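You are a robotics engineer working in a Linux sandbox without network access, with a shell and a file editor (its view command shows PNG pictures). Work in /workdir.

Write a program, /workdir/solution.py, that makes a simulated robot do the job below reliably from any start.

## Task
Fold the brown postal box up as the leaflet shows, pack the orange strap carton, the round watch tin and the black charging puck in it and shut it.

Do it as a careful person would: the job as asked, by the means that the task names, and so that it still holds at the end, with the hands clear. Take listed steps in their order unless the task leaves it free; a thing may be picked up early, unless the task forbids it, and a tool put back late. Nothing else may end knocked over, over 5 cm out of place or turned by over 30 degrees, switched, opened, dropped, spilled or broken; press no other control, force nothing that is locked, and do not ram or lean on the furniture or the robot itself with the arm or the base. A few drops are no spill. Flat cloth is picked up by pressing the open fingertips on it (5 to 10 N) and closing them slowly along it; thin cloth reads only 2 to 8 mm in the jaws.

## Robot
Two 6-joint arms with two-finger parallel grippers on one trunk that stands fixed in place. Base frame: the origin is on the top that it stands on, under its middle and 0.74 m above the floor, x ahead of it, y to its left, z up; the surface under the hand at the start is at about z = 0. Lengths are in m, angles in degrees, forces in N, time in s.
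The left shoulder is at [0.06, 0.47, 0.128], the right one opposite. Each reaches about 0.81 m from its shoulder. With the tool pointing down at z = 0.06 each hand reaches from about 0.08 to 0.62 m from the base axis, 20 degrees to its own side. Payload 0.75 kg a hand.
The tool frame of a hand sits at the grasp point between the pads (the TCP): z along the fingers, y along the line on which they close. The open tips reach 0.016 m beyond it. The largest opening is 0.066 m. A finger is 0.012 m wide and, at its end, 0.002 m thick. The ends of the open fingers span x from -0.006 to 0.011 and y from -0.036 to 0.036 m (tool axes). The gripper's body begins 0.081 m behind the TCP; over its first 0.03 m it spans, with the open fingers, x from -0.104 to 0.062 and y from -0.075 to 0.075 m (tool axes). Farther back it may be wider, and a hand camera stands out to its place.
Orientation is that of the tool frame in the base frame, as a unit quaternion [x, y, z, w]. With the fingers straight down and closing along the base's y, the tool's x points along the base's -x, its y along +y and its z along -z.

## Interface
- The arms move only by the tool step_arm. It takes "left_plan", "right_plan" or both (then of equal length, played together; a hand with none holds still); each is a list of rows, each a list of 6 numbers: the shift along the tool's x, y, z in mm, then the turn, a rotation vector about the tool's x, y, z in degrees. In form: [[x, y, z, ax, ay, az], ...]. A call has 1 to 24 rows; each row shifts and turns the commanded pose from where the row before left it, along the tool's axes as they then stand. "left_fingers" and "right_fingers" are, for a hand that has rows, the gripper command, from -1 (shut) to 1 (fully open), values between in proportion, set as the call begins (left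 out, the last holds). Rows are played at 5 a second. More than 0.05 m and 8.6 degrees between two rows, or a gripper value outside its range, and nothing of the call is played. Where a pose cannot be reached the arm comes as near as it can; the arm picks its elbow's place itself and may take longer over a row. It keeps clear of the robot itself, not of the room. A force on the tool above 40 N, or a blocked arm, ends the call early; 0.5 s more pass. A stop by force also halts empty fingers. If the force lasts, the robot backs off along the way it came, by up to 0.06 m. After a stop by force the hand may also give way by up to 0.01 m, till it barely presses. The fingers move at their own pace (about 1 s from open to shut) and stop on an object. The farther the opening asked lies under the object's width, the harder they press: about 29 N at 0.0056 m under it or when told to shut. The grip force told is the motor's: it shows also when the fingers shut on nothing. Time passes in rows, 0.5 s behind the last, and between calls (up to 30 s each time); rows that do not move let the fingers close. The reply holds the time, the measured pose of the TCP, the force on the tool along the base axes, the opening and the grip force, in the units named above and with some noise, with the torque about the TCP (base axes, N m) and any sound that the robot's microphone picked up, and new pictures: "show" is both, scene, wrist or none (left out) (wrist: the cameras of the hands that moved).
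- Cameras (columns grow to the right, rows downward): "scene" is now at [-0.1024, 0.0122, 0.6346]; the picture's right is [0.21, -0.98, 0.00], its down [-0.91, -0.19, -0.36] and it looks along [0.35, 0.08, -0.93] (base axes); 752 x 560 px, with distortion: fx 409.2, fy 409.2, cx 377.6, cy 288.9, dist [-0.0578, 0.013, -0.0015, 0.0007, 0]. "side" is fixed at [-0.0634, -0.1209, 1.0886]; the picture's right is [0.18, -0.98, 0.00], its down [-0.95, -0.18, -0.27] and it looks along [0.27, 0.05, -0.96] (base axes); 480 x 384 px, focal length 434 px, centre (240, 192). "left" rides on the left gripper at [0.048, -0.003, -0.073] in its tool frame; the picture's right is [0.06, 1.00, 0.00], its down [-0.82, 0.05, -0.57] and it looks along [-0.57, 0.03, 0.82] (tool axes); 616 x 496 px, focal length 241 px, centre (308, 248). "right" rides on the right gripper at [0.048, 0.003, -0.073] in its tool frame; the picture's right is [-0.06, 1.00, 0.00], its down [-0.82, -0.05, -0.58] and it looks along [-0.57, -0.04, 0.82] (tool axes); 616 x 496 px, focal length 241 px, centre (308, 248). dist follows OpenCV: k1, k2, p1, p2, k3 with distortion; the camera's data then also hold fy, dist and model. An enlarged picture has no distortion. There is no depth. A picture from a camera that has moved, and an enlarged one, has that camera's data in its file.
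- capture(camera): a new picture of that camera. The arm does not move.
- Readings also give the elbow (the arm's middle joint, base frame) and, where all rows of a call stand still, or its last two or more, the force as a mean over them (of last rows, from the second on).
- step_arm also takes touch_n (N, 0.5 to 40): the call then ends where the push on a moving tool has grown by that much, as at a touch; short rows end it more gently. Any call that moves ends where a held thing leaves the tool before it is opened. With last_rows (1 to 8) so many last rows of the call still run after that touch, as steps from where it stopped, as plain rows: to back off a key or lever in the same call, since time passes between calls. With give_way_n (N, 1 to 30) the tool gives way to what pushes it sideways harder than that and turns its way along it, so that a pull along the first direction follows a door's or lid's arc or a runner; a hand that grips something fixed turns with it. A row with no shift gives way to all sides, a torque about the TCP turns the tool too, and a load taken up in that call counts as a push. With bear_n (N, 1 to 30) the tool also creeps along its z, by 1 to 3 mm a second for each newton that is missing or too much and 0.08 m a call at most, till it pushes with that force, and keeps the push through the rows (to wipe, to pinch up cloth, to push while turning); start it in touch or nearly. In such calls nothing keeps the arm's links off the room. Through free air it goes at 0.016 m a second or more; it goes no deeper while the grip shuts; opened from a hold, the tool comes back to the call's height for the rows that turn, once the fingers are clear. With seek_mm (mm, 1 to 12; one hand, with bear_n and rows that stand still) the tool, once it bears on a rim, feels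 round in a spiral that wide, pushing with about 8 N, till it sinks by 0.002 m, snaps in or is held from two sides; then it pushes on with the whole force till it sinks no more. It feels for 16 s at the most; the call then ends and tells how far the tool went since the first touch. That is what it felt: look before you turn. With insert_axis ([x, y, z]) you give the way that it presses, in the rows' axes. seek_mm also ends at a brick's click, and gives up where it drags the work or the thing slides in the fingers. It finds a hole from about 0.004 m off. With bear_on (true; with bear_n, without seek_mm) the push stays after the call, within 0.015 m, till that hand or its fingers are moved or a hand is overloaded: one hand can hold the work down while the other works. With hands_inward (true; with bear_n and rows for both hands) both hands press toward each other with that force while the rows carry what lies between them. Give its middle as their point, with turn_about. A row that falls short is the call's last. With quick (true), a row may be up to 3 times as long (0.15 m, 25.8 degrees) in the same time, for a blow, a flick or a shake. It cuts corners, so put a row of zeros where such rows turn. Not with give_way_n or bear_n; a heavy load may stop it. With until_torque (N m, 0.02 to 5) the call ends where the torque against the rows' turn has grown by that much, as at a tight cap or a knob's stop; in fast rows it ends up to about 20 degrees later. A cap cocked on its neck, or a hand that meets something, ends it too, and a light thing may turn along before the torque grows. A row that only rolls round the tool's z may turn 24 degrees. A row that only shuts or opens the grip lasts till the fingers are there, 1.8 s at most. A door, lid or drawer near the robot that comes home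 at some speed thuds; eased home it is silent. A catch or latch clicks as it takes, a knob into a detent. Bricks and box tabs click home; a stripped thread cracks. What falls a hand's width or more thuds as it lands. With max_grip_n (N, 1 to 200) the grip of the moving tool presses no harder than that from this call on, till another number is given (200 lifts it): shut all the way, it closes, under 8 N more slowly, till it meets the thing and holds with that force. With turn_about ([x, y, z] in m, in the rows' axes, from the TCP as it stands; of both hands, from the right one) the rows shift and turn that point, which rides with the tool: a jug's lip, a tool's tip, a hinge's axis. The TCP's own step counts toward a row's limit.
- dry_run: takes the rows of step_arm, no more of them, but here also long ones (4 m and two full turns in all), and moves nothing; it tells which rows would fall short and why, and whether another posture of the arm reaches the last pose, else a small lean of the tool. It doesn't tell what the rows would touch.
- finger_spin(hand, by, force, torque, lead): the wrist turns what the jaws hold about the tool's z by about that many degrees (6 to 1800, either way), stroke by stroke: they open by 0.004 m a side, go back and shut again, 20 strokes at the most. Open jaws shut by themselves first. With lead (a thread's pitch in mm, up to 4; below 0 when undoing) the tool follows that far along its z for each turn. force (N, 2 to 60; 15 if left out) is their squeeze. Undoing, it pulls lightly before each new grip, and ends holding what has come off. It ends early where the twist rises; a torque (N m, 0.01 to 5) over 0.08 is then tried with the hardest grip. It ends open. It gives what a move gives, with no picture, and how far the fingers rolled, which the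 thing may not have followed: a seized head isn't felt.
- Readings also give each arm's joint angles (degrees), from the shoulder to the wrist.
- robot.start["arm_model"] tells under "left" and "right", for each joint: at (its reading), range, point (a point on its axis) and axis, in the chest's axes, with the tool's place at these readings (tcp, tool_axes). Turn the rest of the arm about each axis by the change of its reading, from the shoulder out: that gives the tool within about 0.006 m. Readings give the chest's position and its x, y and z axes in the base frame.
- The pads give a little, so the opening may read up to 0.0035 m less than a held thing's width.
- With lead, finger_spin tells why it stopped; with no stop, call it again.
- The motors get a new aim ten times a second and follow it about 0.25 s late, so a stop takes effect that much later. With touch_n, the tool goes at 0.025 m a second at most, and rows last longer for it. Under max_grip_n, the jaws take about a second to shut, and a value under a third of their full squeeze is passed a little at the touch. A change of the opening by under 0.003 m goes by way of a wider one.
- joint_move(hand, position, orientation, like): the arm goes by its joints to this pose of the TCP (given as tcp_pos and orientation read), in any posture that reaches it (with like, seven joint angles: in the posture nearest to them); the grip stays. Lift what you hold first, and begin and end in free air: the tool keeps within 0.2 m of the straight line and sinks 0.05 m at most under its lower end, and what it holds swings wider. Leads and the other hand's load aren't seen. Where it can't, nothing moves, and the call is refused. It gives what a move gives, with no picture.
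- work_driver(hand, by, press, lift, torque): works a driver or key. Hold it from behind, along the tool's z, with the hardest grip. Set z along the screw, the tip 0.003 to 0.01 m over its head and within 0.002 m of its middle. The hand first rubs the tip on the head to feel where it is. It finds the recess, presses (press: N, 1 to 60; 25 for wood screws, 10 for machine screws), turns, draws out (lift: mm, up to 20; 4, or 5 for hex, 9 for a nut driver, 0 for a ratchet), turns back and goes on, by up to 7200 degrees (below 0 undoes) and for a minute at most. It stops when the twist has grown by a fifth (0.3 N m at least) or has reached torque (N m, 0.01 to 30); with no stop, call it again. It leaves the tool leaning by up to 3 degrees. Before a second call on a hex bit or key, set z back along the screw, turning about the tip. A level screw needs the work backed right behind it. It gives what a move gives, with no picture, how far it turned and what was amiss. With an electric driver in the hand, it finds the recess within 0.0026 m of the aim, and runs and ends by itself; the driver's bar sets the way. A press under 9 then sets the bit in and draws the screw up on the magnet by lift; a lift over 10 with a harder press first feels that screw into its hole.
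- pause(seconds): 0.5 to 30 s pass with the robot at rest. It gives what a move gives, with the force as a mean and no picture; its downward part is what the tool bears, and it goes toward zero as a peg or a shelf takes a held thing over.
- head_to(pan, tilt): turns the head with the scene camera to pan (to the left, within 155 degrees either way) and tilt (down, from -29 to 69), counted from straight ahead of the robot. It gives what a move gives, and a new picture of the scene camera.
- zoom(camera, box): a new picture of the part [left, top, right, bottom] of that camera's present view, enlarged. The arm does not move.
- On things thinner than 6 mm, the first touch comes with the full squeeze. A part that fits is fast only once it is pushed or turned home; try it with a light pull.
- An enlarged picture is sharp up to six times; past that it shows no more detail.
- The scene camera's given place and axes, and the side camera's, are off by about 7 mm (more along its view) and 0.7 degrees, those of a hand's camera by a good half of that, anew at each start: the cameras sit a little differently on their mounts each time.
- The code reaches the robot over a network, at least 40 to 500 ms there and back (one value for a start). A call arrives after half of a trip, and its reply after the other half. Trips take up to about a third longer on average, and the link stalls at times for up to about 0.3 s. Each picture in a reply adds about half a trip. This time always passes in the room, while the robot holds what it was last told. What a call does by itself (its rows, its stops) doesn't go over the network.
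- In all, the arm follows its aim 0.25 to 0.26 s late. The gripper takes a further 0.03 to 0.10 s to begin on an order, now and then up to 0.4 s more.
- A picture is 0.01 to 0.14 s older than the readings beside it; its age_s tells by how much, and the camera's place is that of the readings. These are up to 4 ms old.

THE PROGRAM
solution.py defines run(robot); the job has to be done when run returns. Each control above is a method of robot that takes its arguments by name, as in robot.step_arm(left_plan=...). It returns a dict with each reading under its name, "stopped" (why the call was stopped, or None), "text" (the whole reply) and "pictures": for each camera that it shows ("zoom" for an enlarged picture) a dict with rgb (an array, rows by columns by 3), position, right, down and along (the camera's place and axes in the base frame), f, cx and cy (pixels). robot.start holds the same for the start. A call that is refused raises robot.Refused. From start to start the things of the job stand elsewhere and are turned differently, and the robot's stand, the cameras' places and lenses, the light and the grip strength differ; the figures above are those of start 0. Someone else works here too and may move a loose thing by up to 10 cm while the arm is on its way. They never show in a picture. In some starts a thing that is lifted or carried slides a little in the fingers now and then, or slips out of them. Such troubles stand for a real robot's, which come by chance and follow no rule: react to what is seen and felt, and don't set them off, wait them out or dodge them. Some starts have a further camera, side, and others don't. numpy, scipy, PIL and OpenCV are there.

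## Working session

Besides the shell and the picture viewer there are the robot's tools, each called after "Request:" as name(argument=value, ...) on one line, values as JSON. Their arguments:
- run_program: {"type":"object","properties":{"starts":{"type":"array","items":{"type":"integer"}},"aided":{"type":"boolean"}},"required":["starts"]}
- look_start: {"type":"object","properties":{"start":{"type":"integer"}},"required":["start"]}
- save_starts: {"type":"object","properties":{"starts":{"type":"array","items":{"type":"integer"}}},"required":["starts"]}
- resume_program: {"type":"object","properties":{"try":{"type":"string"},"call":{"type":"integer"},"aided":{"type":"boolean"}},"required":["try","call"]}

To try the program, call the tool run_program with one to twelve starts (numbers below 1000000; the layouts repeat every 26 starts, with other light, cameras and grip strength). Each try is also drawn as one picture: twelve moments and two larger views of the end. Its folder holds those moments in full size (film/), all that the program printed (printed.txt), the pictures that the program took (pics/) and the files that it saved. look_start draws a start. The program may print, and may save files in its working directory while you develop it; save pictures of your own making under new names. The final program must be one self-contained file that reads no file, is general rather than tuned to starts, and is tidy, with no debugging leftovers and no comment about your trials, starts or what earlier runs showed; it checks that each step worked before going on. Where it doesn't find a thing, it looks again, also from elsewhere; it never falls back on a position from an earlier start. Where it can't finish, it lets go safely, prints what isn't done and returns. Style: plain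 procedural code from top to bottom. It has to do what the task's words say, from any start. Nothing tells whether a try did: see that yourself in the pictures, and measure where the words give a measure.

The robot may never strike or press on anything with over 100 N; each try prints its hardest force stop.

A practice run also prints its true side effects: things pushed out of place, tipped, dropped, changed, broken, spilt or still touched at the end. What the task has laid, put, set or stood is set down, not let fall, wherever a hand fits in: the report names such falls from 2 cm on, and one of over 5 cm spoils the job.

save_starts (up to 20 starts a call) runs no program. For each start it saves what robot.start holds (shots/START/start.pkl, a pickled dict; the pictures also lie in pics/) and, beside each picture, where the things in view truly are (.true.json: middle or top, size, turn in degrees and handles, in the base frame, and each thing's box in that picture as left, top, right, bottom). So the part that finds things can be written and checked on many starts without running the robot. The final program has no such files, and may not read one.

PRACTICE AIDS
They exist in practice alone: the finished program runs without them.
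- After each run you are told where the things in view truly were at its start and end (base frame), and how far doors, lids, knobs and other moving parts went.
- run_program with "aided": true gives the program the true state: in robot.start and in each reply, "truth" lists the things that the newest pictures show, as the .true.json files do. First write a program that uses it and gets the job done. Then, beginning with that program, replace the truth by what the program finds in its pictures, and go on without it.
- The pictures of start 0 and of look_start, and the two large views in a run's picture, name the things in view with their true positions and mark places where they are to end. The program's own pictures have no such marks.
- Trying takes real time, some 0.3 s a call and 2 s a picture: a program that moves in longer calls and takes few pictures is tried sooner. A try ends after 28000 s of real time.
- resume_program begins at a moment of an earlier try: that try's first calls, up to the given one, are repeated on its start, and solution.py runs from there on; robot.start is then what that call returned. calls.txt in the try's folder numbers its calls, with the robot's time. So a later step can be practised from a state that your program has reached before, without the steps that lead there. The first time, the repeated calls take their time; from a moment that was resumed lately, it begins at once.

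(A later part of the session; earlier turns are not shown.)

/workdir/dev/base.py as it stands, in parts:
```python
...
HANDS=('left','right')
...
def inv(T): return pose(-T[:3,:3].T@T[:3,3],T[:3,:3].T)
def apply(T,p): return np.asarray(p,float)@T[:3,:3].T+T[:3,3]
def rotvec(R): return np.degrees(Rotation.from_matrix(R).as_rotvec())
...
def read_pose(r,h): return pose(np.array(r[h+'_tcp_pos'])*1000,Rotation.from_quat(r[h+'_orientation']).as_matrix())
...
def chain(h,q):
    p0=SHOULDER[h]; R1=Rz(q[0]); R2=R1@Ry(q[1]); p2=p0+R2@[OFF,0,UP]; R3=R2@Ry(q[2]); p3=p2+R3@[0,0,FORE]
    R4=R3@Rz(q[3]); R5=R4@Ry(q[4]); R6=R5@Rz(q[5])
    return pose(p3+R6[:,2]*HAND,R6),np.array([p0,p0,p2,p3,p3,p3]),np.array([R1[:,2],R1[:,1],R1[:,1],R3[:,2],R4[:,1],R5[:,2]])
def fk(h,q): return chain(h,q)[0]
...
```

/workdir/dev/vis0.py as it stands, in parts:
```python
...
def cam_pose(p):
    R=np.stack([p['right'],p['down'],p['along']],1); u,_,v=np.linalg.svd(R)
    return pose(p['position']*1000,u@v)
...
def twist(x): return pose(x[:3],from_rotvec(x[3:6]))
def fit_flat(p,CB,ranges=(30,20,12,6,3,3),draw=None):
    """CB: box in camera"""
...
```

Request:
run_program(starts=[0,11,19], aided=true)

```text
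start 0: the program ran to its end; ended at 211 s after 167 calls; force stops 0; side effects: none; picture: runs/007_start0/film.png
truly, at the start (base frame, m): brown postal box middle [0.195, -0.045, 0.002], turned 164.0 degrees; orange strap carton middle [0.11, 0.253, 0.013], turned 111.0 degrees; brown postal box inside top [0.195, -0.047, 0.003], turned 164.0 degrees; round watch tin middle [0.038, 0.229, 0.014], turned 108.0 degrees; black charging puck middle [0.179, 0.275, 0.013], turned 108.0 degrees; brown postal box left lid wing middle [0.239, -0.254, 0.002], turned to 0.0 degrees (shut 90.0, open 0.0); goods tray middle [0.11, 0.253, 0.006], turned 108.0 degrees; brown postal box lid flap middle [0.12, -0.307, 0.002], turned to 0.0 degrees (shut 90.0, open 0.0); brown postal box left back ear middle [0.275, -0.167, 0.002], turned to 0.0 degrees (shut 90.0, open 0.0); brown postal box inner wall middle [0.236, 0.099, 0.002], turned to 0.0 degrees (shut 90.0, open 0.0); brown postal box lid middle [0.144, -0.224, 0.002], turned to 0.0 degrees (shut 90.0, open 0.0); brown postal box wall top middle [0.229, 0.073, 0.002], turned to -0.0 degrees (shut 90.0, open 0.0); brown postal box front wall middle [0.221, 0.047, 0.002], turned to -0.0 degrees (shut 90.0, open 0.0); brown postal box left front ear middle [0.328, 0.018, 0.002], turned to -0.0 degrees (shut 90.0, open 0.0); brown postal box right front ear middle [0.116, 0.079, 0.002], turned to -0.0 degrees (shut 90.0, open 0.0); postal box leaflet middle [0.464, -0.016, 0.133], turned -83.0 degrees
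truly, at the end (base frame, m): brown postal box middle [0.195, -0.045, 0.002], turned 164.0 degrees; orange strap carton middle [0.11, 0.253, 0.013], turned 111.0 degrees; brown postal box inside top [0.195, -0.047, 0.003], turned 164.0 degrees; round watch tin middle [0.038, 0.229, 0.014], turned 108.0 degrees; black charging puck middle [0.179, 0.275, 0.013], turned 108.0 degrees; goods tray middle [0.11, 0.253, 0.006], turned 108.0 degrees; brown postal box lid flap middle [0.12, -0.307, 0.002], turned to 0.0 degrees (shut 90.0, open 0.0); brown postal box left lid wing middle [0.239, -0.254, 0.002], turned to 0.0 degrees (shut 90.0, open 0.0); brown postal box inner wall middle [0.236, 0.099, 0.002], turned to 0.0 degrees (shut 90.0, open 0.0); brown postal box lid middle [0.144, -0.224, 0.002], turned to 0.0 degrees (shut 90.0, open 0.0); brown postal box wall top middle [0.229, 0.073, 0.002], turned to -0.0 degrees (shut 90.0, open 0.0); brown postal box right front ear middle [0.116, 0.079, 0.002], turned to -0.0 degrees (shut 90.0, open 0.0); brown postal box front wall middle [0.221, 0.047, 0.002], turned to -0.0 degrees (shut 90.0, open 0.0); brown postal box left back ear middle [0.275, -0.167, 0.002], turned to 0.0 degrees (shut 90.0, open 0.0); brown postal box right lid wing middle [0.047, -0.199, 0.002], turned to 0.0 degrees (shut 90.0, open 0.0); brown postal box back wall middle [0.169, -0.137, 0.002], turned to -0.0 degrees (shut 90.0, open 0.0)
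truly, parts that move: brown postal box left lid wing turns from 90 (shut) to 0 (open) degrees: 0 at the start, 0 to 0 on the way, 0 at the end; brown postal box lid flap turns from 90 (shut) to 0 (open) degrees: 0 at the start, 0 to 0 on the way, 0 at the end; brown postal box left back ear turns from 90 (shut) to 0 (open) degrees: 0 at the start, 0 to 0 on the way, 0 at the end; brown postal box inner wall turns from 90 (shut) to 0 (open) degrees: 0 at the start, 0 to 0 on the way, 0 at the end; brown postal box lid turns from 90 (shut) to 0 (open) degrees: 0 at the start, 0 to 0 on the way, 0 at the end; brown postal box wall top turns from 90 (shut) to 0 (open) degrees: -0 at the start, -0 to -0 on the way, -0 at the end; brown postal box front wall turns from 90 (shut) to 0 (open) degrees: -0 at the start, -0 to -0 on the way, -0 at the end; brown postal box left front ear turns from 90 (shut) to 0 (open) degrees: -0 at the start, -0 to -0 on the way, -0 at the end
park left [-0.2 -0.9  0.1  0.  -0.2  0.7] None
park right [ 0.3 -0.6  0.  -0.  -0.1 -0.3] None

start 11: the program ran to its end; ended at 270 s after 168 calls; force stops 0; side effects: none; picture: runs/007_start11/film.png
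truly, at the start (base frame, m): brown postal box middle [0.205, -0.108, 0.002], turned 177.0 degrees; orange strap carton middle [0.149, 0.258, 0.013], turned 110.0 degrees; brown postal box inside top [0.205, -0.109, 0.003], turned 177.0 degrees; round watch tin middle [0.076, 0.236, 0.014], turned 107.0 degrees; black charging puck middle [0.217, 0.28, 0.013], turned 107.0 degrees; brown postal box left lid wing middle [0.294, -0.302, 0.002], turned to 0.0 degrees (shut 90.0, open 0.0); brown postal box lid flap middle [0.19, -0.379, 0.002], turned to 0.0 degrees (shut 90.0, open 0.0); brown postal box lid middle [0.195, -0.294, 0.002], turned to 0.0 degrees (shut 90.0, open 0.0); brown postal box left back ear middle [0.31, -0.209, 0.002], turned to 0.0 degrees (shut 90.0, open 0.0); goods tray middle [0.149, 0.258, 0.006], turned 107.0 degrees; brown postal box back wall middle [0.2, -0.203, 0.002], turned to -0.0 degrees (shut 90.0, open 0.0); brown postal box right lid wing middle [0.094, -0.291, 0.002], turned to 0.0 degrees (shut 90.0, open 0.0); brown postal box left side middle [0.316, -0.114, 0.002], turned to 0.0 degrees (shut 90.0, open 0.0); brown postal box inner wall middle [0.214, 0.042, 0.002], turned to 0.0 degrees (shut 90.0, open 0.0); brown postal box wall top middle [0.212, 0.015, 0.002], turned to -0.0 degrees (shut 90.0, open 0.0)
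truly, at the end (base frame, m): brown postal box middle [0.205, -0.108, 0.002], turned 177.0 degrees; orange strap carton middle [0.149, 0.258, 0.013], turned 110.0 degrees; brown postal box inside top [0.205, -0.109, 0.003], turned 177.0 degrees; round watch tin middle [0.076, 0.236, 0.014], turned 107.0 degrees; black charging puck middle [0.217, 0.28, 0.013], turned 107.0 degrees; goods tray middle [0.149, 0.258, 0.006], turned 107.0 degrees; brown postal box lid flap middle [0.19, -0.379, 0.002], turned to 0.0 degrees (shut 90.0, open 0.0); brown postal box lid middle [0.195, -0.294, 0.002], turned to 0.0 degrees (shut 90.0, open 0.0); brown postal box left lid wing middle [0.294, -0.302, 0.002], turned to 0.0 degrees (shut 90.0, open 0.0); brown postal box right lid wing middle [0.094, -0.291, 0.002], turned to 0.0 degrees (shut 90.0, open 0.0); brown postal box back wall middle [0.2, -0.203, 0.002], turned to -0.0 degrees (shut 90.0, open 0.0); brown postal box left back ear middle [0.31, -0.209, 0.002], turned to 0.0 degrees (shut 90.0, open 0.0); brown postal box inner wall middle [0.214, 0.042, 0.002], turned to 0.0 degrees (shut 90.0, open 0.0); brown postal box right back ear middle [0.089, -0.196, 0.002], turned to 0.0 degrees (shut 90.0, open 0.0); brown postal box wall top middle [0.212, 0.015, 0.002], turned to -0.0 degrees (shut 90.0, open 0.0); brown postal box front wall middle [0.211, -0.012, 0.002], turned to -0.0 degrees (shut 90.0, open 0.0)
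truly, parts that move: brown postal box left lid wing turns from 90 (shut) to 0 (open) degrees: 0 at the start, 0 to 0 on the way, 0 at the end; brown postal box lid flap turns from 90 (shut) to 0 (open) degrees: 0 at the start, 0 to 0 on the way, 0 at the end; brown postal box lid turns from 90 (shut) to 0 (open) degrees: 0 at the start, 0 to 0 on the way, 0 at the end; brown postal box left back ear turns from 90 (shut) to 0 (open) degrees: 0 at the start, 0 to 0 on the way, 0 at the end; brown postal box back wall turns from 90 (shut) to 0 (open) degrees: -0 at the start, -0 to -0 on the way, -0 at the end; brown postal box right lid wing turns from 90 (shut) to 0 (open) degrees: 0 at the start, 0 to 0 on the way, 0 at the end; brown postal box left side turns from 90 (shut) to 0 (open) degrees: 0 at the start, 0 to 0 on the way, 0 at the end; brown postal box inner wall turns from 90 (shut) to 0 (open) degrees: 0 at the start, 0 to 0 on the way, 0 at the end
park left [ 0.  -0.8 -0.1  0.  -0.2  0.7] None
park right [ 0.4 -0.4 -0.  -0.   0.1 -0.4] None

start 19: the program ran to its end; ended at 241 s after 168 calls; force stops 0; side effects: none; picture: runs/007_start19/film.png
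truly, at the start (base frame, m): brown postal box middle [0.159, -0.068, 0.002], turned 167.0 degrees; orange strap carton middle [0.206, 0.246, 0.013], turned -4.0 degrees; brown postal box inside top [0.158, -0.069, 0.003], turned 167.0 degrees; round watch tin middle [0.215, 0.322, 0.014], turned -7.0 degrees; black charging puck middle [0.197, 0.175, 0.013], turned -7.0 degrees; goods tray middle [0.206, 0.246, 0.006], turned -7.0 degrees; brown postal box left lid wing middle [0.213, -0.274, 0.002], turned to 0.0 degrees (shut 90.0, open 0.0); brown postal box left back ear middle [0.245, -0.185, 0.002], turned to 0.0 degrees (shut 90.0, open 0.0); brown postal box lid flap middle [0.097, -0.333, 0.002], turned to 0.0 degrees (shut 90.0, open 0.0); brown postal box lid middle [0.117, -0.249, 0.002], turned to 0.0 degrees (shut 90.0, open 0.0); brown postal box inner wall middle [0.192, 0.079, 0.002], turned to 0.0 degrees (shut 90.0, open 0.0); brown postal box wall top middle [0.186, 0.052, 0.002], turned to -0.0 degrees (shut 90.0, open 0.0); postal box leaflet middle [0.492, 0.017, 0.133], turned -91.0 degrees; brown postal box left side middle [0.266, -0.092, 0.002], turned to 0.0 degrees (shut 90.0, open 0.0)
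truly, at the end (base frame, m): brown postal box middle [0.159, -0.068, 0.002], turned 167.0 degrees; orange strap carton middle [0.206, 0.246, 0.013], turned -4.0 degrees; brown postal box inside top [0.158, -0.069, 0.003], turned 167.0 degrees; round watch tin middle [0.215, 0.322, 0.014], turned -7.0 degrees; black charging puck middle [0.197, 0.175, 0.013], turned -7.0 degrees; goods tray middle [0.206, 0.246, 0.006], turned -7.0 degrees; brown postal box lid flap middle [0.097, -0.333, 0.002], turned to 0.0 degrees (shut 90.0, open 0.0); brown postal box left lid wing middle [0.213, -0.274, 0.002], turned to 0.0 degrees (shut 90.0, open 0.0); brown postal box inner wall middle [0.192, 0.079, 0.002], turned to 0.0 degrees (shut 90.0, open 0.0); brown postal box lid middle [0.117, -0.249, 0.002], turned to 0.0 degrees (shut 90.0, open 0.0); brown postal box wall top middle [0.186, 0.052, 0.002], turned to -0.0 degrees (shut 90.0, open 0.0); brown postal box left back ear middle [0.245, -0.185, 0.002], turned to 0.0 degrees (shut 90.0, open 0.0); brown postal box front wall middle [0.18, 0.026, 0.002], turned to -0.0 degrees (shut 90.0, open 0.0); brown postal box right front ear middle [0.073, 0.052, 0.002], turned to -0.0 degrees (shut 90.0, open 0.0); brown postal box back wall middle [0.137, -0.161, 0.002], turned to -0.0 degrees (shut 90.0, open 0.0); brown postal box right lid wing middle [0.018, -0.229, 0.002], turned to 0.0 degrees (shut 90.0, open 0.0)
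truly, parts that move: brown postal box left lid wing turns from 90 (shut) to 0 (open) degrees: 0 at the start, 0 to 0 on the way, 0 at the end; brown postal box left back ear turns from 90 (shut) to 0 (open) degrees: 0 at the start, 0 to 0 on the way, 0 at the end; brown postal box lid flap turns from 90 (shut) to 0 (open) degrees: 0 at the start, 0 to 0 on the way, 0 at the end; brown postal box lid turns from 90 (shut) to 0 (open) degrees: 0 at the start, 0 to 0 on the way, 0 at the end; brown postal box inner wall turns from 90 (shut) to 0 (open) degrees: 0 at the start, 0 to 0 on the way, 0 at the end; brown postal box wall top turns from 90 (shut) to 0 (open) degrees: -0 at the start, -0 to -0 on the way, -0 at the end; brown postal box left side turns from 90 (shut) to 0 (open) degrees: 0 at the start, 0 to 0 on the way, 0 at the end; brown postal box front wall turns from 90 (shut) to 0 (open) degrees: -0 at the start, -0 to -0 on the way, -0 at the end
park left [-0.3 -0.6 -0.1 -0.1  0.   0.2] None
park right [ 0.3 -0.4 -0.  -0.1  0.1 -0.5] None
```

```bash
cd /workdir; cat > dev/t.py <<'EOF'
exec(open('dev/base.py').read()); exec(open('dev/vis0.py').read())
out={}
for s in (0,11,19):
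    d=pickle.load(open(f'runs/007_start{s}/id.pkl','rb')); B=d['B']
    for h in HANDS:
        L=[]
        for name,p,l in d['pics']:
            if name!=h: continue
            C=cam_pose(p); CB,e,I,info=fit_flat(p,inv(C)@B)
            good=(abs(e)<.6).sum()
            L.append(dict(CB=CB,good=good,n=len(e),cov=info['cov'],TC=inv(read_pose(l['r'],h))@C,**l))
        out[s,h]=(B,L)
        print(s,h,[(l['good'],l['n']-l['good']) for l in L if l['good']<.9*l['n'] or l['n']<60],np.mean([l['TC'][:3,3] for l in L],0),np.std([l['TC'][:3,3] for l in L],0))
pickle.dump(out,open('dev/cal.pkl','wb'))
EOF
python3 dev/t.py
cat > dev/t2.py <<'EOF'
exec(open('dev/base.py').read()); exec(open('dev/vis0.py').read())
np.set_printoptions(precision=2)
out=pickle.load(open('dev/cal.pkl','rb'))
def grav(h,q):
    T,P,A=chain(h,q)
    pts=[(1,(P[1]+P[2])/2+.2*(P[2]-P[1]),.79),(2,P[2]+.35*(P[3]-P[2]),.32),(3,P[2]+.84*(P[3]-P[2]),.41),(4,apply(T,[0,0,-153]),.12),(5,apply(T,[-12,0,-95]),.6)]
    t=np.zeros(6)
    for j,p,m in pts:
        t[:j+1]+=np.cross(A[:j+1],p-P[:j+1])@[0,0,-9.81*m]/1000
    return t
for (s,h),(B,L) in out.items():
    L=[l for l in L if l['good']>.85*l['n'] and l['n']>50]
    G=np.array([grav(h,l['q']) for l in L]); TC=L[0]['TC']; Q=np.array([l['q'] for l in L]); D=np.array([l['dir'] for l in L])
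    for name,use in (('off',[]),('off+g',['g']),('off+g+sg',['g','s']),('off+g+sg+dir',['g','s','d']),('all+gain',['g','s','d','k'])):
        def res(x,full=False):
            E=[]
            for l,g,q,d in zip(L,G,Q,D):
                qq=q+x[:6]+('g' in use)*x[15:21]*g+('s' in use)*x[21:27]*np.tanh(g/.05)+('d' in use)*x[27:33]*d+('k' in use)*x[33:39]*(q-Q.mean(0))/30
                T=fk(h,qq); Tt=B@twist([x[12],x[13],0,0,0,x[14]])@inv(l['CB'])@inv(TC@twist(x[6:12]))
                E.append(np.r_[apply(Tt,[0,0,16])-apply(T,[0,0,16]),rotvec(Tt[:3,:3]@T[:3,:3].T)*3])
            E=np.array(E)
            return E if full else np.r_[E.ravel(),x[:6]*.1,x[6:9]*.1,x[9:12]*1,x[12:15]*[2,2,4],x[15:]*.3]
        o=least_squares(res,np.zeros(39),loss='soft_l1',f_scale=1); x=o.x
        print(s,h,name,len(L),'rms',res(x,True).std(0)/[1,1,1,3,3,3])
        if 'd' in use and 'k' not in use: print('    off',x[:6],'cam',x[6:12],'box',x[12:15],'\n    g',x[15:21],'sg',x[21:27],'dir',x[27:33])
EOF
python3 dev/t2.py
```

```text
0 left [] [ 47.5  -3.3 -72.8] [0.4 0.4 0.2]
0 right [(np.int64(121), np.int64(16)), (np.int64(153), np.int64(18)), (np.int64(129), np.int64(18))] [ 47.2   3.5 -71.6] [0.5 0.5 0.3]
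11 left [] [ 48.3  -3.1 -73.4] [0.3 0.5 0.3]
11 right [] [ 47.2   2.3 -71.3] [0.7 1.  0.4]
19 left [(np.int64(56), np.int64(2))] [ 47.4  -2.4 -73. ] [0.7 0.5 0.2]
19 right [(np.int64(40), np.int64(2)), (np.int64(75), np.int64(11)), (np.int64(69), np.int64(12)), (np.int64(100), np.int64(13))] [ 49.    2.2 -72.1] [0.5 1.1 0.6]
0 left off 39 rms [0.54 0.37 0.34 0.13 0.23 0.12]
0 left off+g 39 rms [0.56 0.38 0.3  0.14 0.23 0.12]
0 left off+g+sg 39 rms [0.57 0.38 0.3  0.13 0.23 0.11]
0 left off+g+sg+dir 39 rms [0.57 0.37 0.3  0.13 0.23 0.11]
    off [ 0.15  0.43 -0.31  1.06  2.15 -0.94] cam [ 5.15 -3.44  5.69 -0.23  0.17  0.06] box [ 0.56 -0.84  0.71] 
    g [-0.   -0.02 -0.1   0.3  -0.12  0.08] sg [-0.    0.05 -0.03 -0.04  0.05  0.08] dir [ 0.01 -0.01  0.02 -0.01  0.01  0.02]
0 left all+gain 39 rms [0.55 0.35 0.31 0.14 0.23 0.11]
0 right off 39 rms [0.73 0.59 0.52 0.14 0.12 0.09]
0 right off+g 39 rms [0.72 0.53 0.52 0.13 0.13 0.09]
0 right off+g+sg 39 rms [0.71 0.52 0.53 0.13 0.13 0.09]
0 right off+g+sg+dir 39 rms [0.72 0.52 0.52 0.13 0.13 0.09]
    off [-0.65 -0.27 -0.17  1.93  0.25 -2.11] cam [-2.43 -1.35 -1.47 -0.25  0.34  0.23] box [ 0.06 -0.27 -0.13] 
    g [ 0.   -0.02  0.06  0.33  0.27  0.02] sg [ 0.   -0.03 -0.02 -0.06 -0.08 -0.16] dir [ 0.    0.   -0.   -0.01  0.   -0.03]
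0 right all+gain 39 rms [0.71 0.44 0.51 0.13 0.14 0.08]
11 left off 39 rms [0.56 0.57 0.39 0.08 0.12 0.1 ]
11 left off+g 39 rms [0.57 0.57 0.38 0.08 0.12 0.1 ]
11 left off+g+sg 39 rms [0.57 0.57 0.37 0.08 0.13 0.1 ]
11 left off+g+sg+dir 39 rms [0.57 0.57 0.34 0.08 0.13 0.1 ]
    off [-0.61  0.48 -0.33  2.76  0.64  1.85] cam [ 0.92 -1.29 -8.09 -0.51 -0.37 -0.24] box [ 0.1  -2.97 -0.18] 
    g [ 0.   -0.    0.03 -0.2   0.06  0.3 ] sg [-0.    0.05 -0.04  0.04  0.01  0.06] dir [-0.01 -0.01  0.02  0.01  0.04 -0.01]
11 left all+gain 39 rms [0.57 0.55 0.38 0.08 0.14 0.09]
11 right off 39 rms [0.8  0.52 0.56 0.18 0.17 0.18]
11 right off+g 39 rms [0.83 0.5  0.54 0.17 0.16 0.17]
11 right off+g+sg 39 rms [0.81 0.49 0.54 0.17 0.17 0.17]
11 right off+g+sg+dir 39 rms [0.82 0.49 0.51 0.17 0.16 0.17]
    off [-0.13 -0.2  -0.11  0.12  0.41  4.2 ] cam [-0.55  4.06  5.7   0.18 -0.17 -0.06] box [ 0.1  -0.15 -0.71] 
    g [-0.   -0.02  0.04  0.67 -0.24  0.03] sg [ 0.   -0.02 -0.01 -0.11 -0.04  0.12] dir [0.02 0.04 0.03 0.   0.03 0.05]
11 right all+gain 39 rms [0.75 0.41 0.51 0.18 0.17 0.16]
19 left off 39 rms [0.44 0.28 0.46 0.07 0.13 0.1 ]
19 left off+g 39 rms [0.43 0.27 0.45 0.07 0.13 0.1 ]
19 left off+g+sg 39 rms [0.43 0.27 0.45 0.07 0.14 0.1 ]
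19 left off+g+sg+dir 39 rms [0.43 0.25 0.41 0.07 0.14 0.09]
    off [-1.24  0.06 -0.51  1.78 -1.91 -1.19] cam [-1.84 -0.17  1.28 -0.17  0.2   0.14] box [ 0.05 -0.56 -0.78] 
    g [ 0.    0.01  0.12 -0.08  0.05  0.01] sg [-0.    0.01 -0.06  0.02  0.02  0.1 ] dir [-0.01  0.01  0.03  0.01  0.04 -0.02]
19 left all+gain 39 rms [0.42 0.26 0.4  0.07 0.13 0.09]
19 right off 38 rms [1.6  1.16 2.46 0.46 0.47 0.22]
19 right off+g 38 rms [1.58 1.13 2.45 0.46 0.47 0.23]
19 right off+g+sg 38 rms [1.57 1.14 2.45 0.46 0.46 0.23]
19 right off+g+sg+dir 38 rms [1.56 1.14 2.44 0.46 0.47 0.23]
    off [ 0.27  0.17  0.59 -1.95  0.26 -3.12] cam [ 1.89  2.66 -7.06 -0.09  0.12  0.03] box [ 0.12  0.72 -0.34] 
    g [-0.   -0.02 -0.15 -0.03  0.07 -0.24] sg [ 0.    0.02  0.07 -0.07  0.1  -0.03] dir [ 0.   -0.01 -0.01  0.   -0.02 -0.03]
19 right all+gain 38 rms [1.51 1.05 2.44 0.47 0.47 0.23]
```

```bash
cd /workdir
cat > dev/t.py <<'EOF'
exec(open('dev/base.py').read()); exec(open('dev/vis0.py').read())
d=pickle.load(open(f'runs/007_start0/id.pkl','rb'))
ims=[]
for name,p,l in d['pics']:
    if name[0]=='f': print(name,l['r'][name[1:]+'_width'])
P=[p for n,p,l in d['pics'] if n=='left'][0]; P2=[p for n,p,l in d['pics'] if n=='fleft'][0]
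def gam(x): return (255*(x/255.)**.5).astype('u1')
a=cv2.resize(gam(P['rgb'][180:,:,::-1]),None,fx=3,fy=3,interpolation=cv2.INTER_CUBIC)
b=cv2.resize(gam(P['rgb'][185:255,180:411,::-1]),None,fx=8,fy=8,interpolation=cv2.INTER_CUBIC)
cv2.imwrite('v/a.jpg',np.vstack([a,b]))
EOF
python3 dev/t.py
```

```text
fleft 0.0428
fleft 0.0202
fleft 0.0659
fright 0.0428
fright 0.0202
fright 0.0659
```

View /workdir/v/a.jpg

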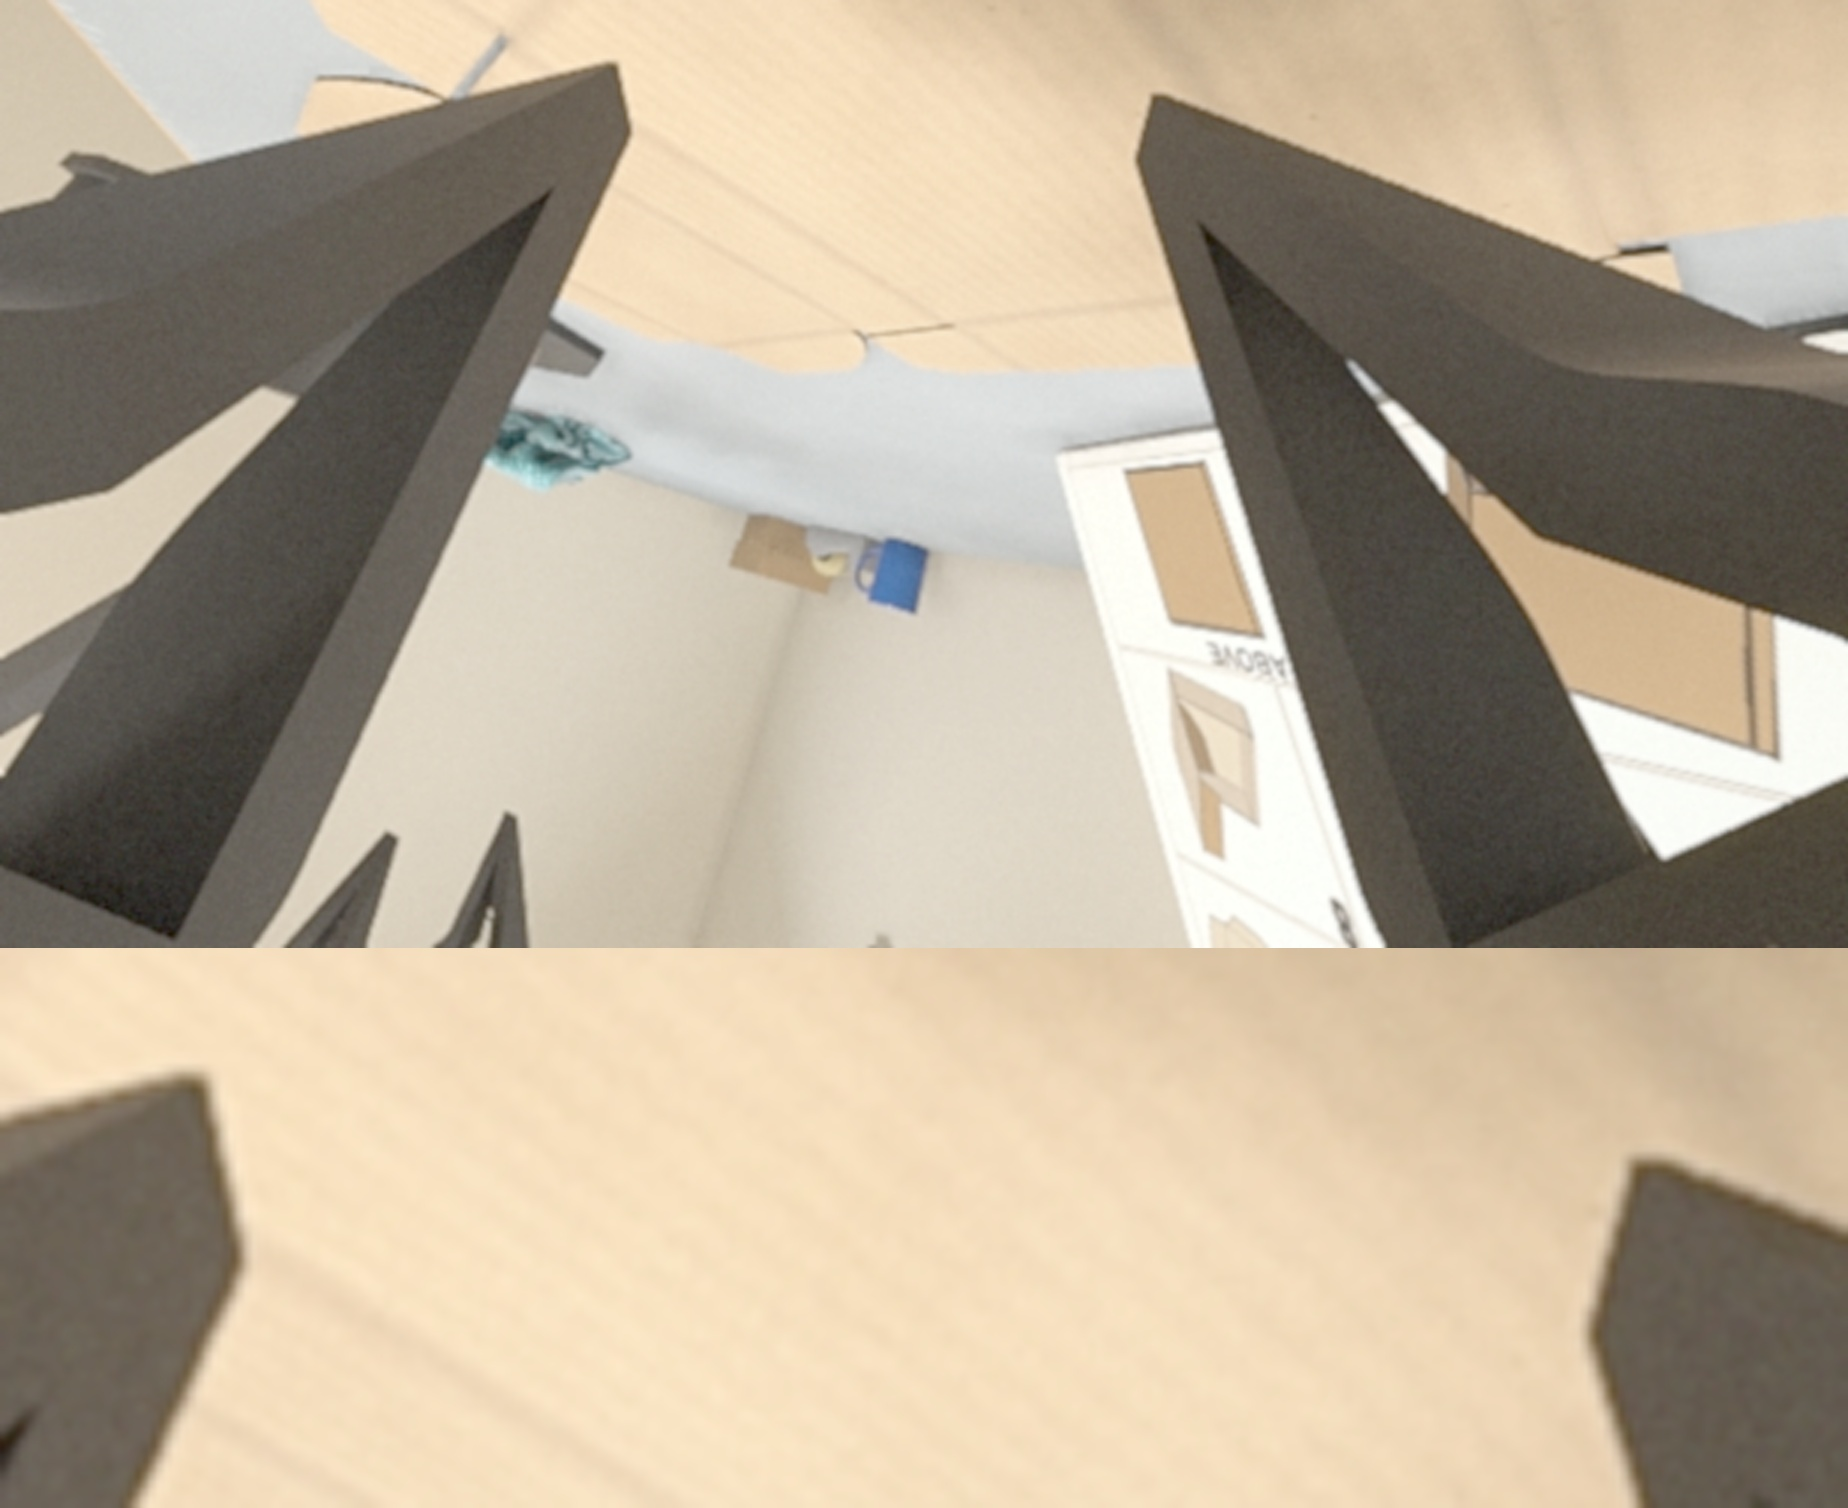

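```bash
cd /workdir; cat > dev/t2.py <<'EOF'
exec(open('dev/base.py').read()); exec(open('dev/vis0.py').read())
np.set_printoptions(precision=2)
out=pickle.load(open('dev/cal.pkl','rb'))
def corners(lum):
    from scipy.ndimage import label,zoom
    res=[]
    L=cv2.resize(lum.astype('f4'),None,fx=4,fy=4,interpolation=cv2.INTER_LINEAR)
    thr=(np.percentile(lum[170:260,200:420],8)+np.percentile(lum[170:260,200:420],50))/2
    m=(L<thr).astype('u1'); 
    cs,_=cv2.findContours(m,cv2.RETR_EXTERNAL,cv2.CHAIN_APPROX_NONE)
    pts=(np.vstack([c[:,0] for c in cs if len(c)>1500])+.5)/4-.5
    for s in (-1,1):
        P=pts[(pts[:,1]>150)&(pts[:,1]<330)&((pts[:,0]-308)*s>0)&(abs(pts[:,0]-308)<170)]
        b=P[np.argmin(P[:,0]*s)]; a=P[np.argmin(P[:,0]*s*.75+P[:,1])]
        def line(Q):
            c=Q.mean(0); v=np.linalg.svd(Q-c)[2][1]; return np.r_[v,-v@c]
        e=line(P[(P[:,1]>a[1]+3)&(P[:,1]<b[1]-3)&(abs(P[:,0]-b[0])<12)])
        lo=line(P[(P[:,1]>b[1]+3)&(P[:,1]<b[1]+40)&(abs(P[:,0]-b[0])<30)])
        up=line(P[((P[:,0]-a[0])*s>6)&((P[:,0]-a[0])*s<50)&(P[:,1]<a[1]+24)])
        x=lambda l,m:np.cross(l,m)[:2]/np.cross(l,m)[2]
        res.append((x(e,up),x(e,lo),lo,up))
    return res
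for (s,h),(B,L) in out.items():
    L=[l for l in L if l['good']>.85*l['n'] and l['n']>80]
    TC=L[0]['TC']
    def res(x):
        E=[]
        for l in L:
            T=fk(h,l['q']+x[:6]); Tt=B@twist([x[12],x[13],0,0,0,x[14]])@inv(l['CB'])@inv(TC@twist(x[6:12]))
            E.append(np.r_[apply(Tt,[0,0,16])-apply(T,[0,0,16]),rotvec(Tt[:3,:3]@T[:3,:3].T)*3])
        return np.r_[np.ravel(E),x[:6]*.1,x[6:9]*.1,x[9:12]*1,x[12:15]*[2,2,4]]
    x=least_squares(res,np.zeros(15),loss='soft_l1',f_scale=1).x; M=TC@twist(x[6:12])
    d=pickle.load(open(f'runs/007_start{s}/id.pkl','rb')); ps=[p for n,p,l in d['pics'] if n==h]
    lum=np.percentile([p['rgb'].mean(2) for p in ps],75,axis=0); p=ps[0]
    c=corners(lum); o=[]
    for k in (0,1):
        r=[M[:3,:3]@[(c[i][k][0]-308)/p['f'],(c[i][k][1]-248)/p['f'],1] for i in (0,1)]
        t=np.linalg.lstsq(np.stack([-r[0],r[1]],1),[0,66,0],rcond=None)[0]
        o.append(M[:3,3]+(r[0]*t[0]+r[1]*t[1])/2)
    sl=[]
    for i,sg in ((0,-1),(1,1)):
        l=c[i][2]; v=c[i][1][1]+40; u=-(l[1]*v+l[2])/l[0]; r=M[:3,:3]@[(u-308)/p['f'],(v-248)/p['f'],1]; t=(o[1][1]+sg*33-M[1,3])/r[1]; sl.append(M[:3,3]+r*t)
    print(s,h,'mount',M[:3,3],'corners',o,'edge',sl)
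EOF
python3 dev/t2.py
```

```text
0 left mount [ 47.29   1.8  -66.08] corners [array([ 8.73, -0.14, 15.9 ]), array([-1.5 , -0.07, 16.07])] edge [array([ -5.16, -33.07,  -3.99]), array([-4.82, 32.93, -4.38])]
0 right mount [ 49.53   0.87 -71.86] corners [array([ 8.97,  0.36, 16.03]), array([-1.37,  0.31, 16.08])] edge [array([ -4.84, -32.69,  -5.8 ]), array([-5.06, 33.31, -5.93])]
11 left mount [ 53.46  -3.17 -79.09] corners [array([ 8.52, -0.  , 15.63]), array([-1.95,  0.07, 15.8 ])] edge [array([ -5.18, -32.93,  -8.72]), array([-5.9 , 33.07, -7.67])]
11 right mount [ 40.54   3.23 -69.29] corners [array([ 8.65,  0.38, 16.93]), array([-1.68,  0.33, 17.02])] edge [array([ -5.91, -32.67,  -4.19]), array([-5.38, 33.33, -4.89])]
19 left mount [ 46.81  -3.74 -71.54] corners [array([ 8.35, -0.02, 16.41]), array([-2.01,  0.  , 16.55])] edge [array([ -5.25, -33.  ,  -5.95]), array([-6.07, 33.  , -5.05])]
19 right mount [ 50.14   6.3  -79.48] corners [array([ 8.89,  0.51, 14.65]), array([-1.09,  0.44, 14.6 ])] edge [array([ -5.29, -32.56,  -8.28]), array([ -4.46,  33.44, -10.02])]
```

```bash
cd /workdir
cat > dev/t2.py <<'EOF'
exec(open('dev/base.py').read())
np.set_printoptions(precision=2)
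def grav(h,q):
    T,P,A=chain(h,q)
    pts=[(1,(P[1]+P[2])/2+.2*(P[2]-P[1]),.79),(2,P[2]+.35*(P[3]-P[2]),.32),(3,P[2]+.84*(P[3]-P[2]),.41),(4,apply(T,[0,0,-153]),.12),(5,apply(T,[-12,0,-95]),.6)]
    t=np.zeros(6)
    for j,p,m in pts:
        t[:j+1]+=np.cross(A[:j+1],p-P[:j+1])@[0,0,-9.81*m]/1000
    return t
S=np.zeros((900,1800,3),'u1')+255
for si,s in enumerate((0,11,19)):
  d=pickle.load(open(f'runs/007_start{s}/id.pkl','rb'))
  for hi,h in enumerate(HANDS):
    L=[l for l in d['log'] if l['h']==h]
    E=np.array([l['qc']-l['q'] for l in L]); D=np.array([l['dir'] for l in L]); G=np.array([grav(h,l['q']) for l in L]); Q=np.array([l['q'] for l in L])
    o=[]
    for j in range(6):
        k=abs(D[:,j])>.99; A=np.stack([D[:,j],G[:,j],np.ones(len(D)),D[:,j]*(abs(G[:,j])-abs(G[:,j]).mean())],1)[k]
        x=np.linalg.lstsq(A.T@A+np.eye(4)*.1,A.T@E[k,j],rcond=None)[0]; o.append('%s %.2f'%(x,(E[k,j]-A@x).std()))
        for e,dd,g,q in zip(E[:,j],D[:,j],G[:,j],Q[:,j]):
            gx=g/[1,9,6,1,1,.1][j] if j else (q-np.mean(Q[:,0]))/30
            if j in(1,2): gx=gx*2-1
            cv2.circle(S,(int(j*300+150+gx*140),int(hi*450+225-e*150)),3,[(255,0,0),(0,160,0),(0,0,255)][si],-1 if dd>0 else 1)
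    print(s,h,*o,sep=' |')
for hi in (0,1):
  for y in (-1,0,1): cv2.line(S,(0,hi*450+225+y*150),(1800,hi*450+225+y*150),(180,180,180))
for j in range(6): cv2.line(S,(j*300,0),(j*300,900),(0,0,0))
cv2.imwrite('v/a.png',S)
EOF
python3 dev/t2.py
```

```text
0 |left |[ 0.21  0.   -0.08  0.  ] 0.13 |[ 0.75 -0.16 -0.04  0.13] 0.18 |[ 0.53 -0.28  0.18  0.33] 0.28 |[ 0.33  0.33  0.03 -0.11] 0.38 |[ 0.22 -0.49  0.25 -0.04] 0.20 |[ 0.44 -0.03 -0.24  0.23] 0.43
0 |right |[0.26 0.   0.   0.  ] 0.14 |[ 0.51 -0.11 -0.31  0.08] 0.12 |[ 0.4  -0.19  0.07  0.11] 0.14 |[ 0.19 -0.16  0.08 -0.29] 0.20 |[ 0.08 -0.34 -0.    0.24] 0.19 |[ 0.23  0.05  0.04 -0.06] 0.24
11 |left |[0.28 0.   0.07 0.  ] 0.13 |[ 0.74 -0.17  0.02  0.1 ] 0.19 |[ 0.41  0.03 -0.68 -0.08] 0.25 |[ 0.2  -0.52 -0.09 -0.15] 0.37 |[ 0.12 -0.51  0.02  0.08] 0.20 |[0.41 0.4  0.01 0.35] 0.45
11 |right |[0.35 0.   0.07 0.  ] 0.21 |[ 0.4  -0.08 -0.16  0.08] 0.16 |[ 0.45 -0.15 -0.03  0.05] 0.16 |[ 0.16 -0.82 -0.11  0.03] 0.20 |[ 0.11 -0.21 -0.1   0.44] 0.18 |[ 0.41  0.06  0.21 -0.07] 0.33
19 |left |[ 0.28  0.   -0.05  0.  ] 0.11 |[ 0.68 -0.1  -0.46  0.07] 0.20 |[ 0.49 -0.2   0.02 -0.1 ] 0.26 |[ 0.16 -0.57 -0.08 -0.04] 0.12 |[ 0.16 -0.48  0.12  0.12] 0.20 |[ 0.28  0.16 -0.    0.04] 0.18
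19 |right |[ 0.33 -0.   -0.06  0.  ] 0.15 |[ 0.45 -0.16  0.    0.06] 0.18 |[ 0.45 -0.17  0.05 -0.02] 0.23 |[ 0.2  -0.82 -0.09  0.66] 0.29 |[ 0.18 -0.21 -0.05  0.17] 0.23 |[ 0.31 -0.13  0.01  0.51] 0.39
```

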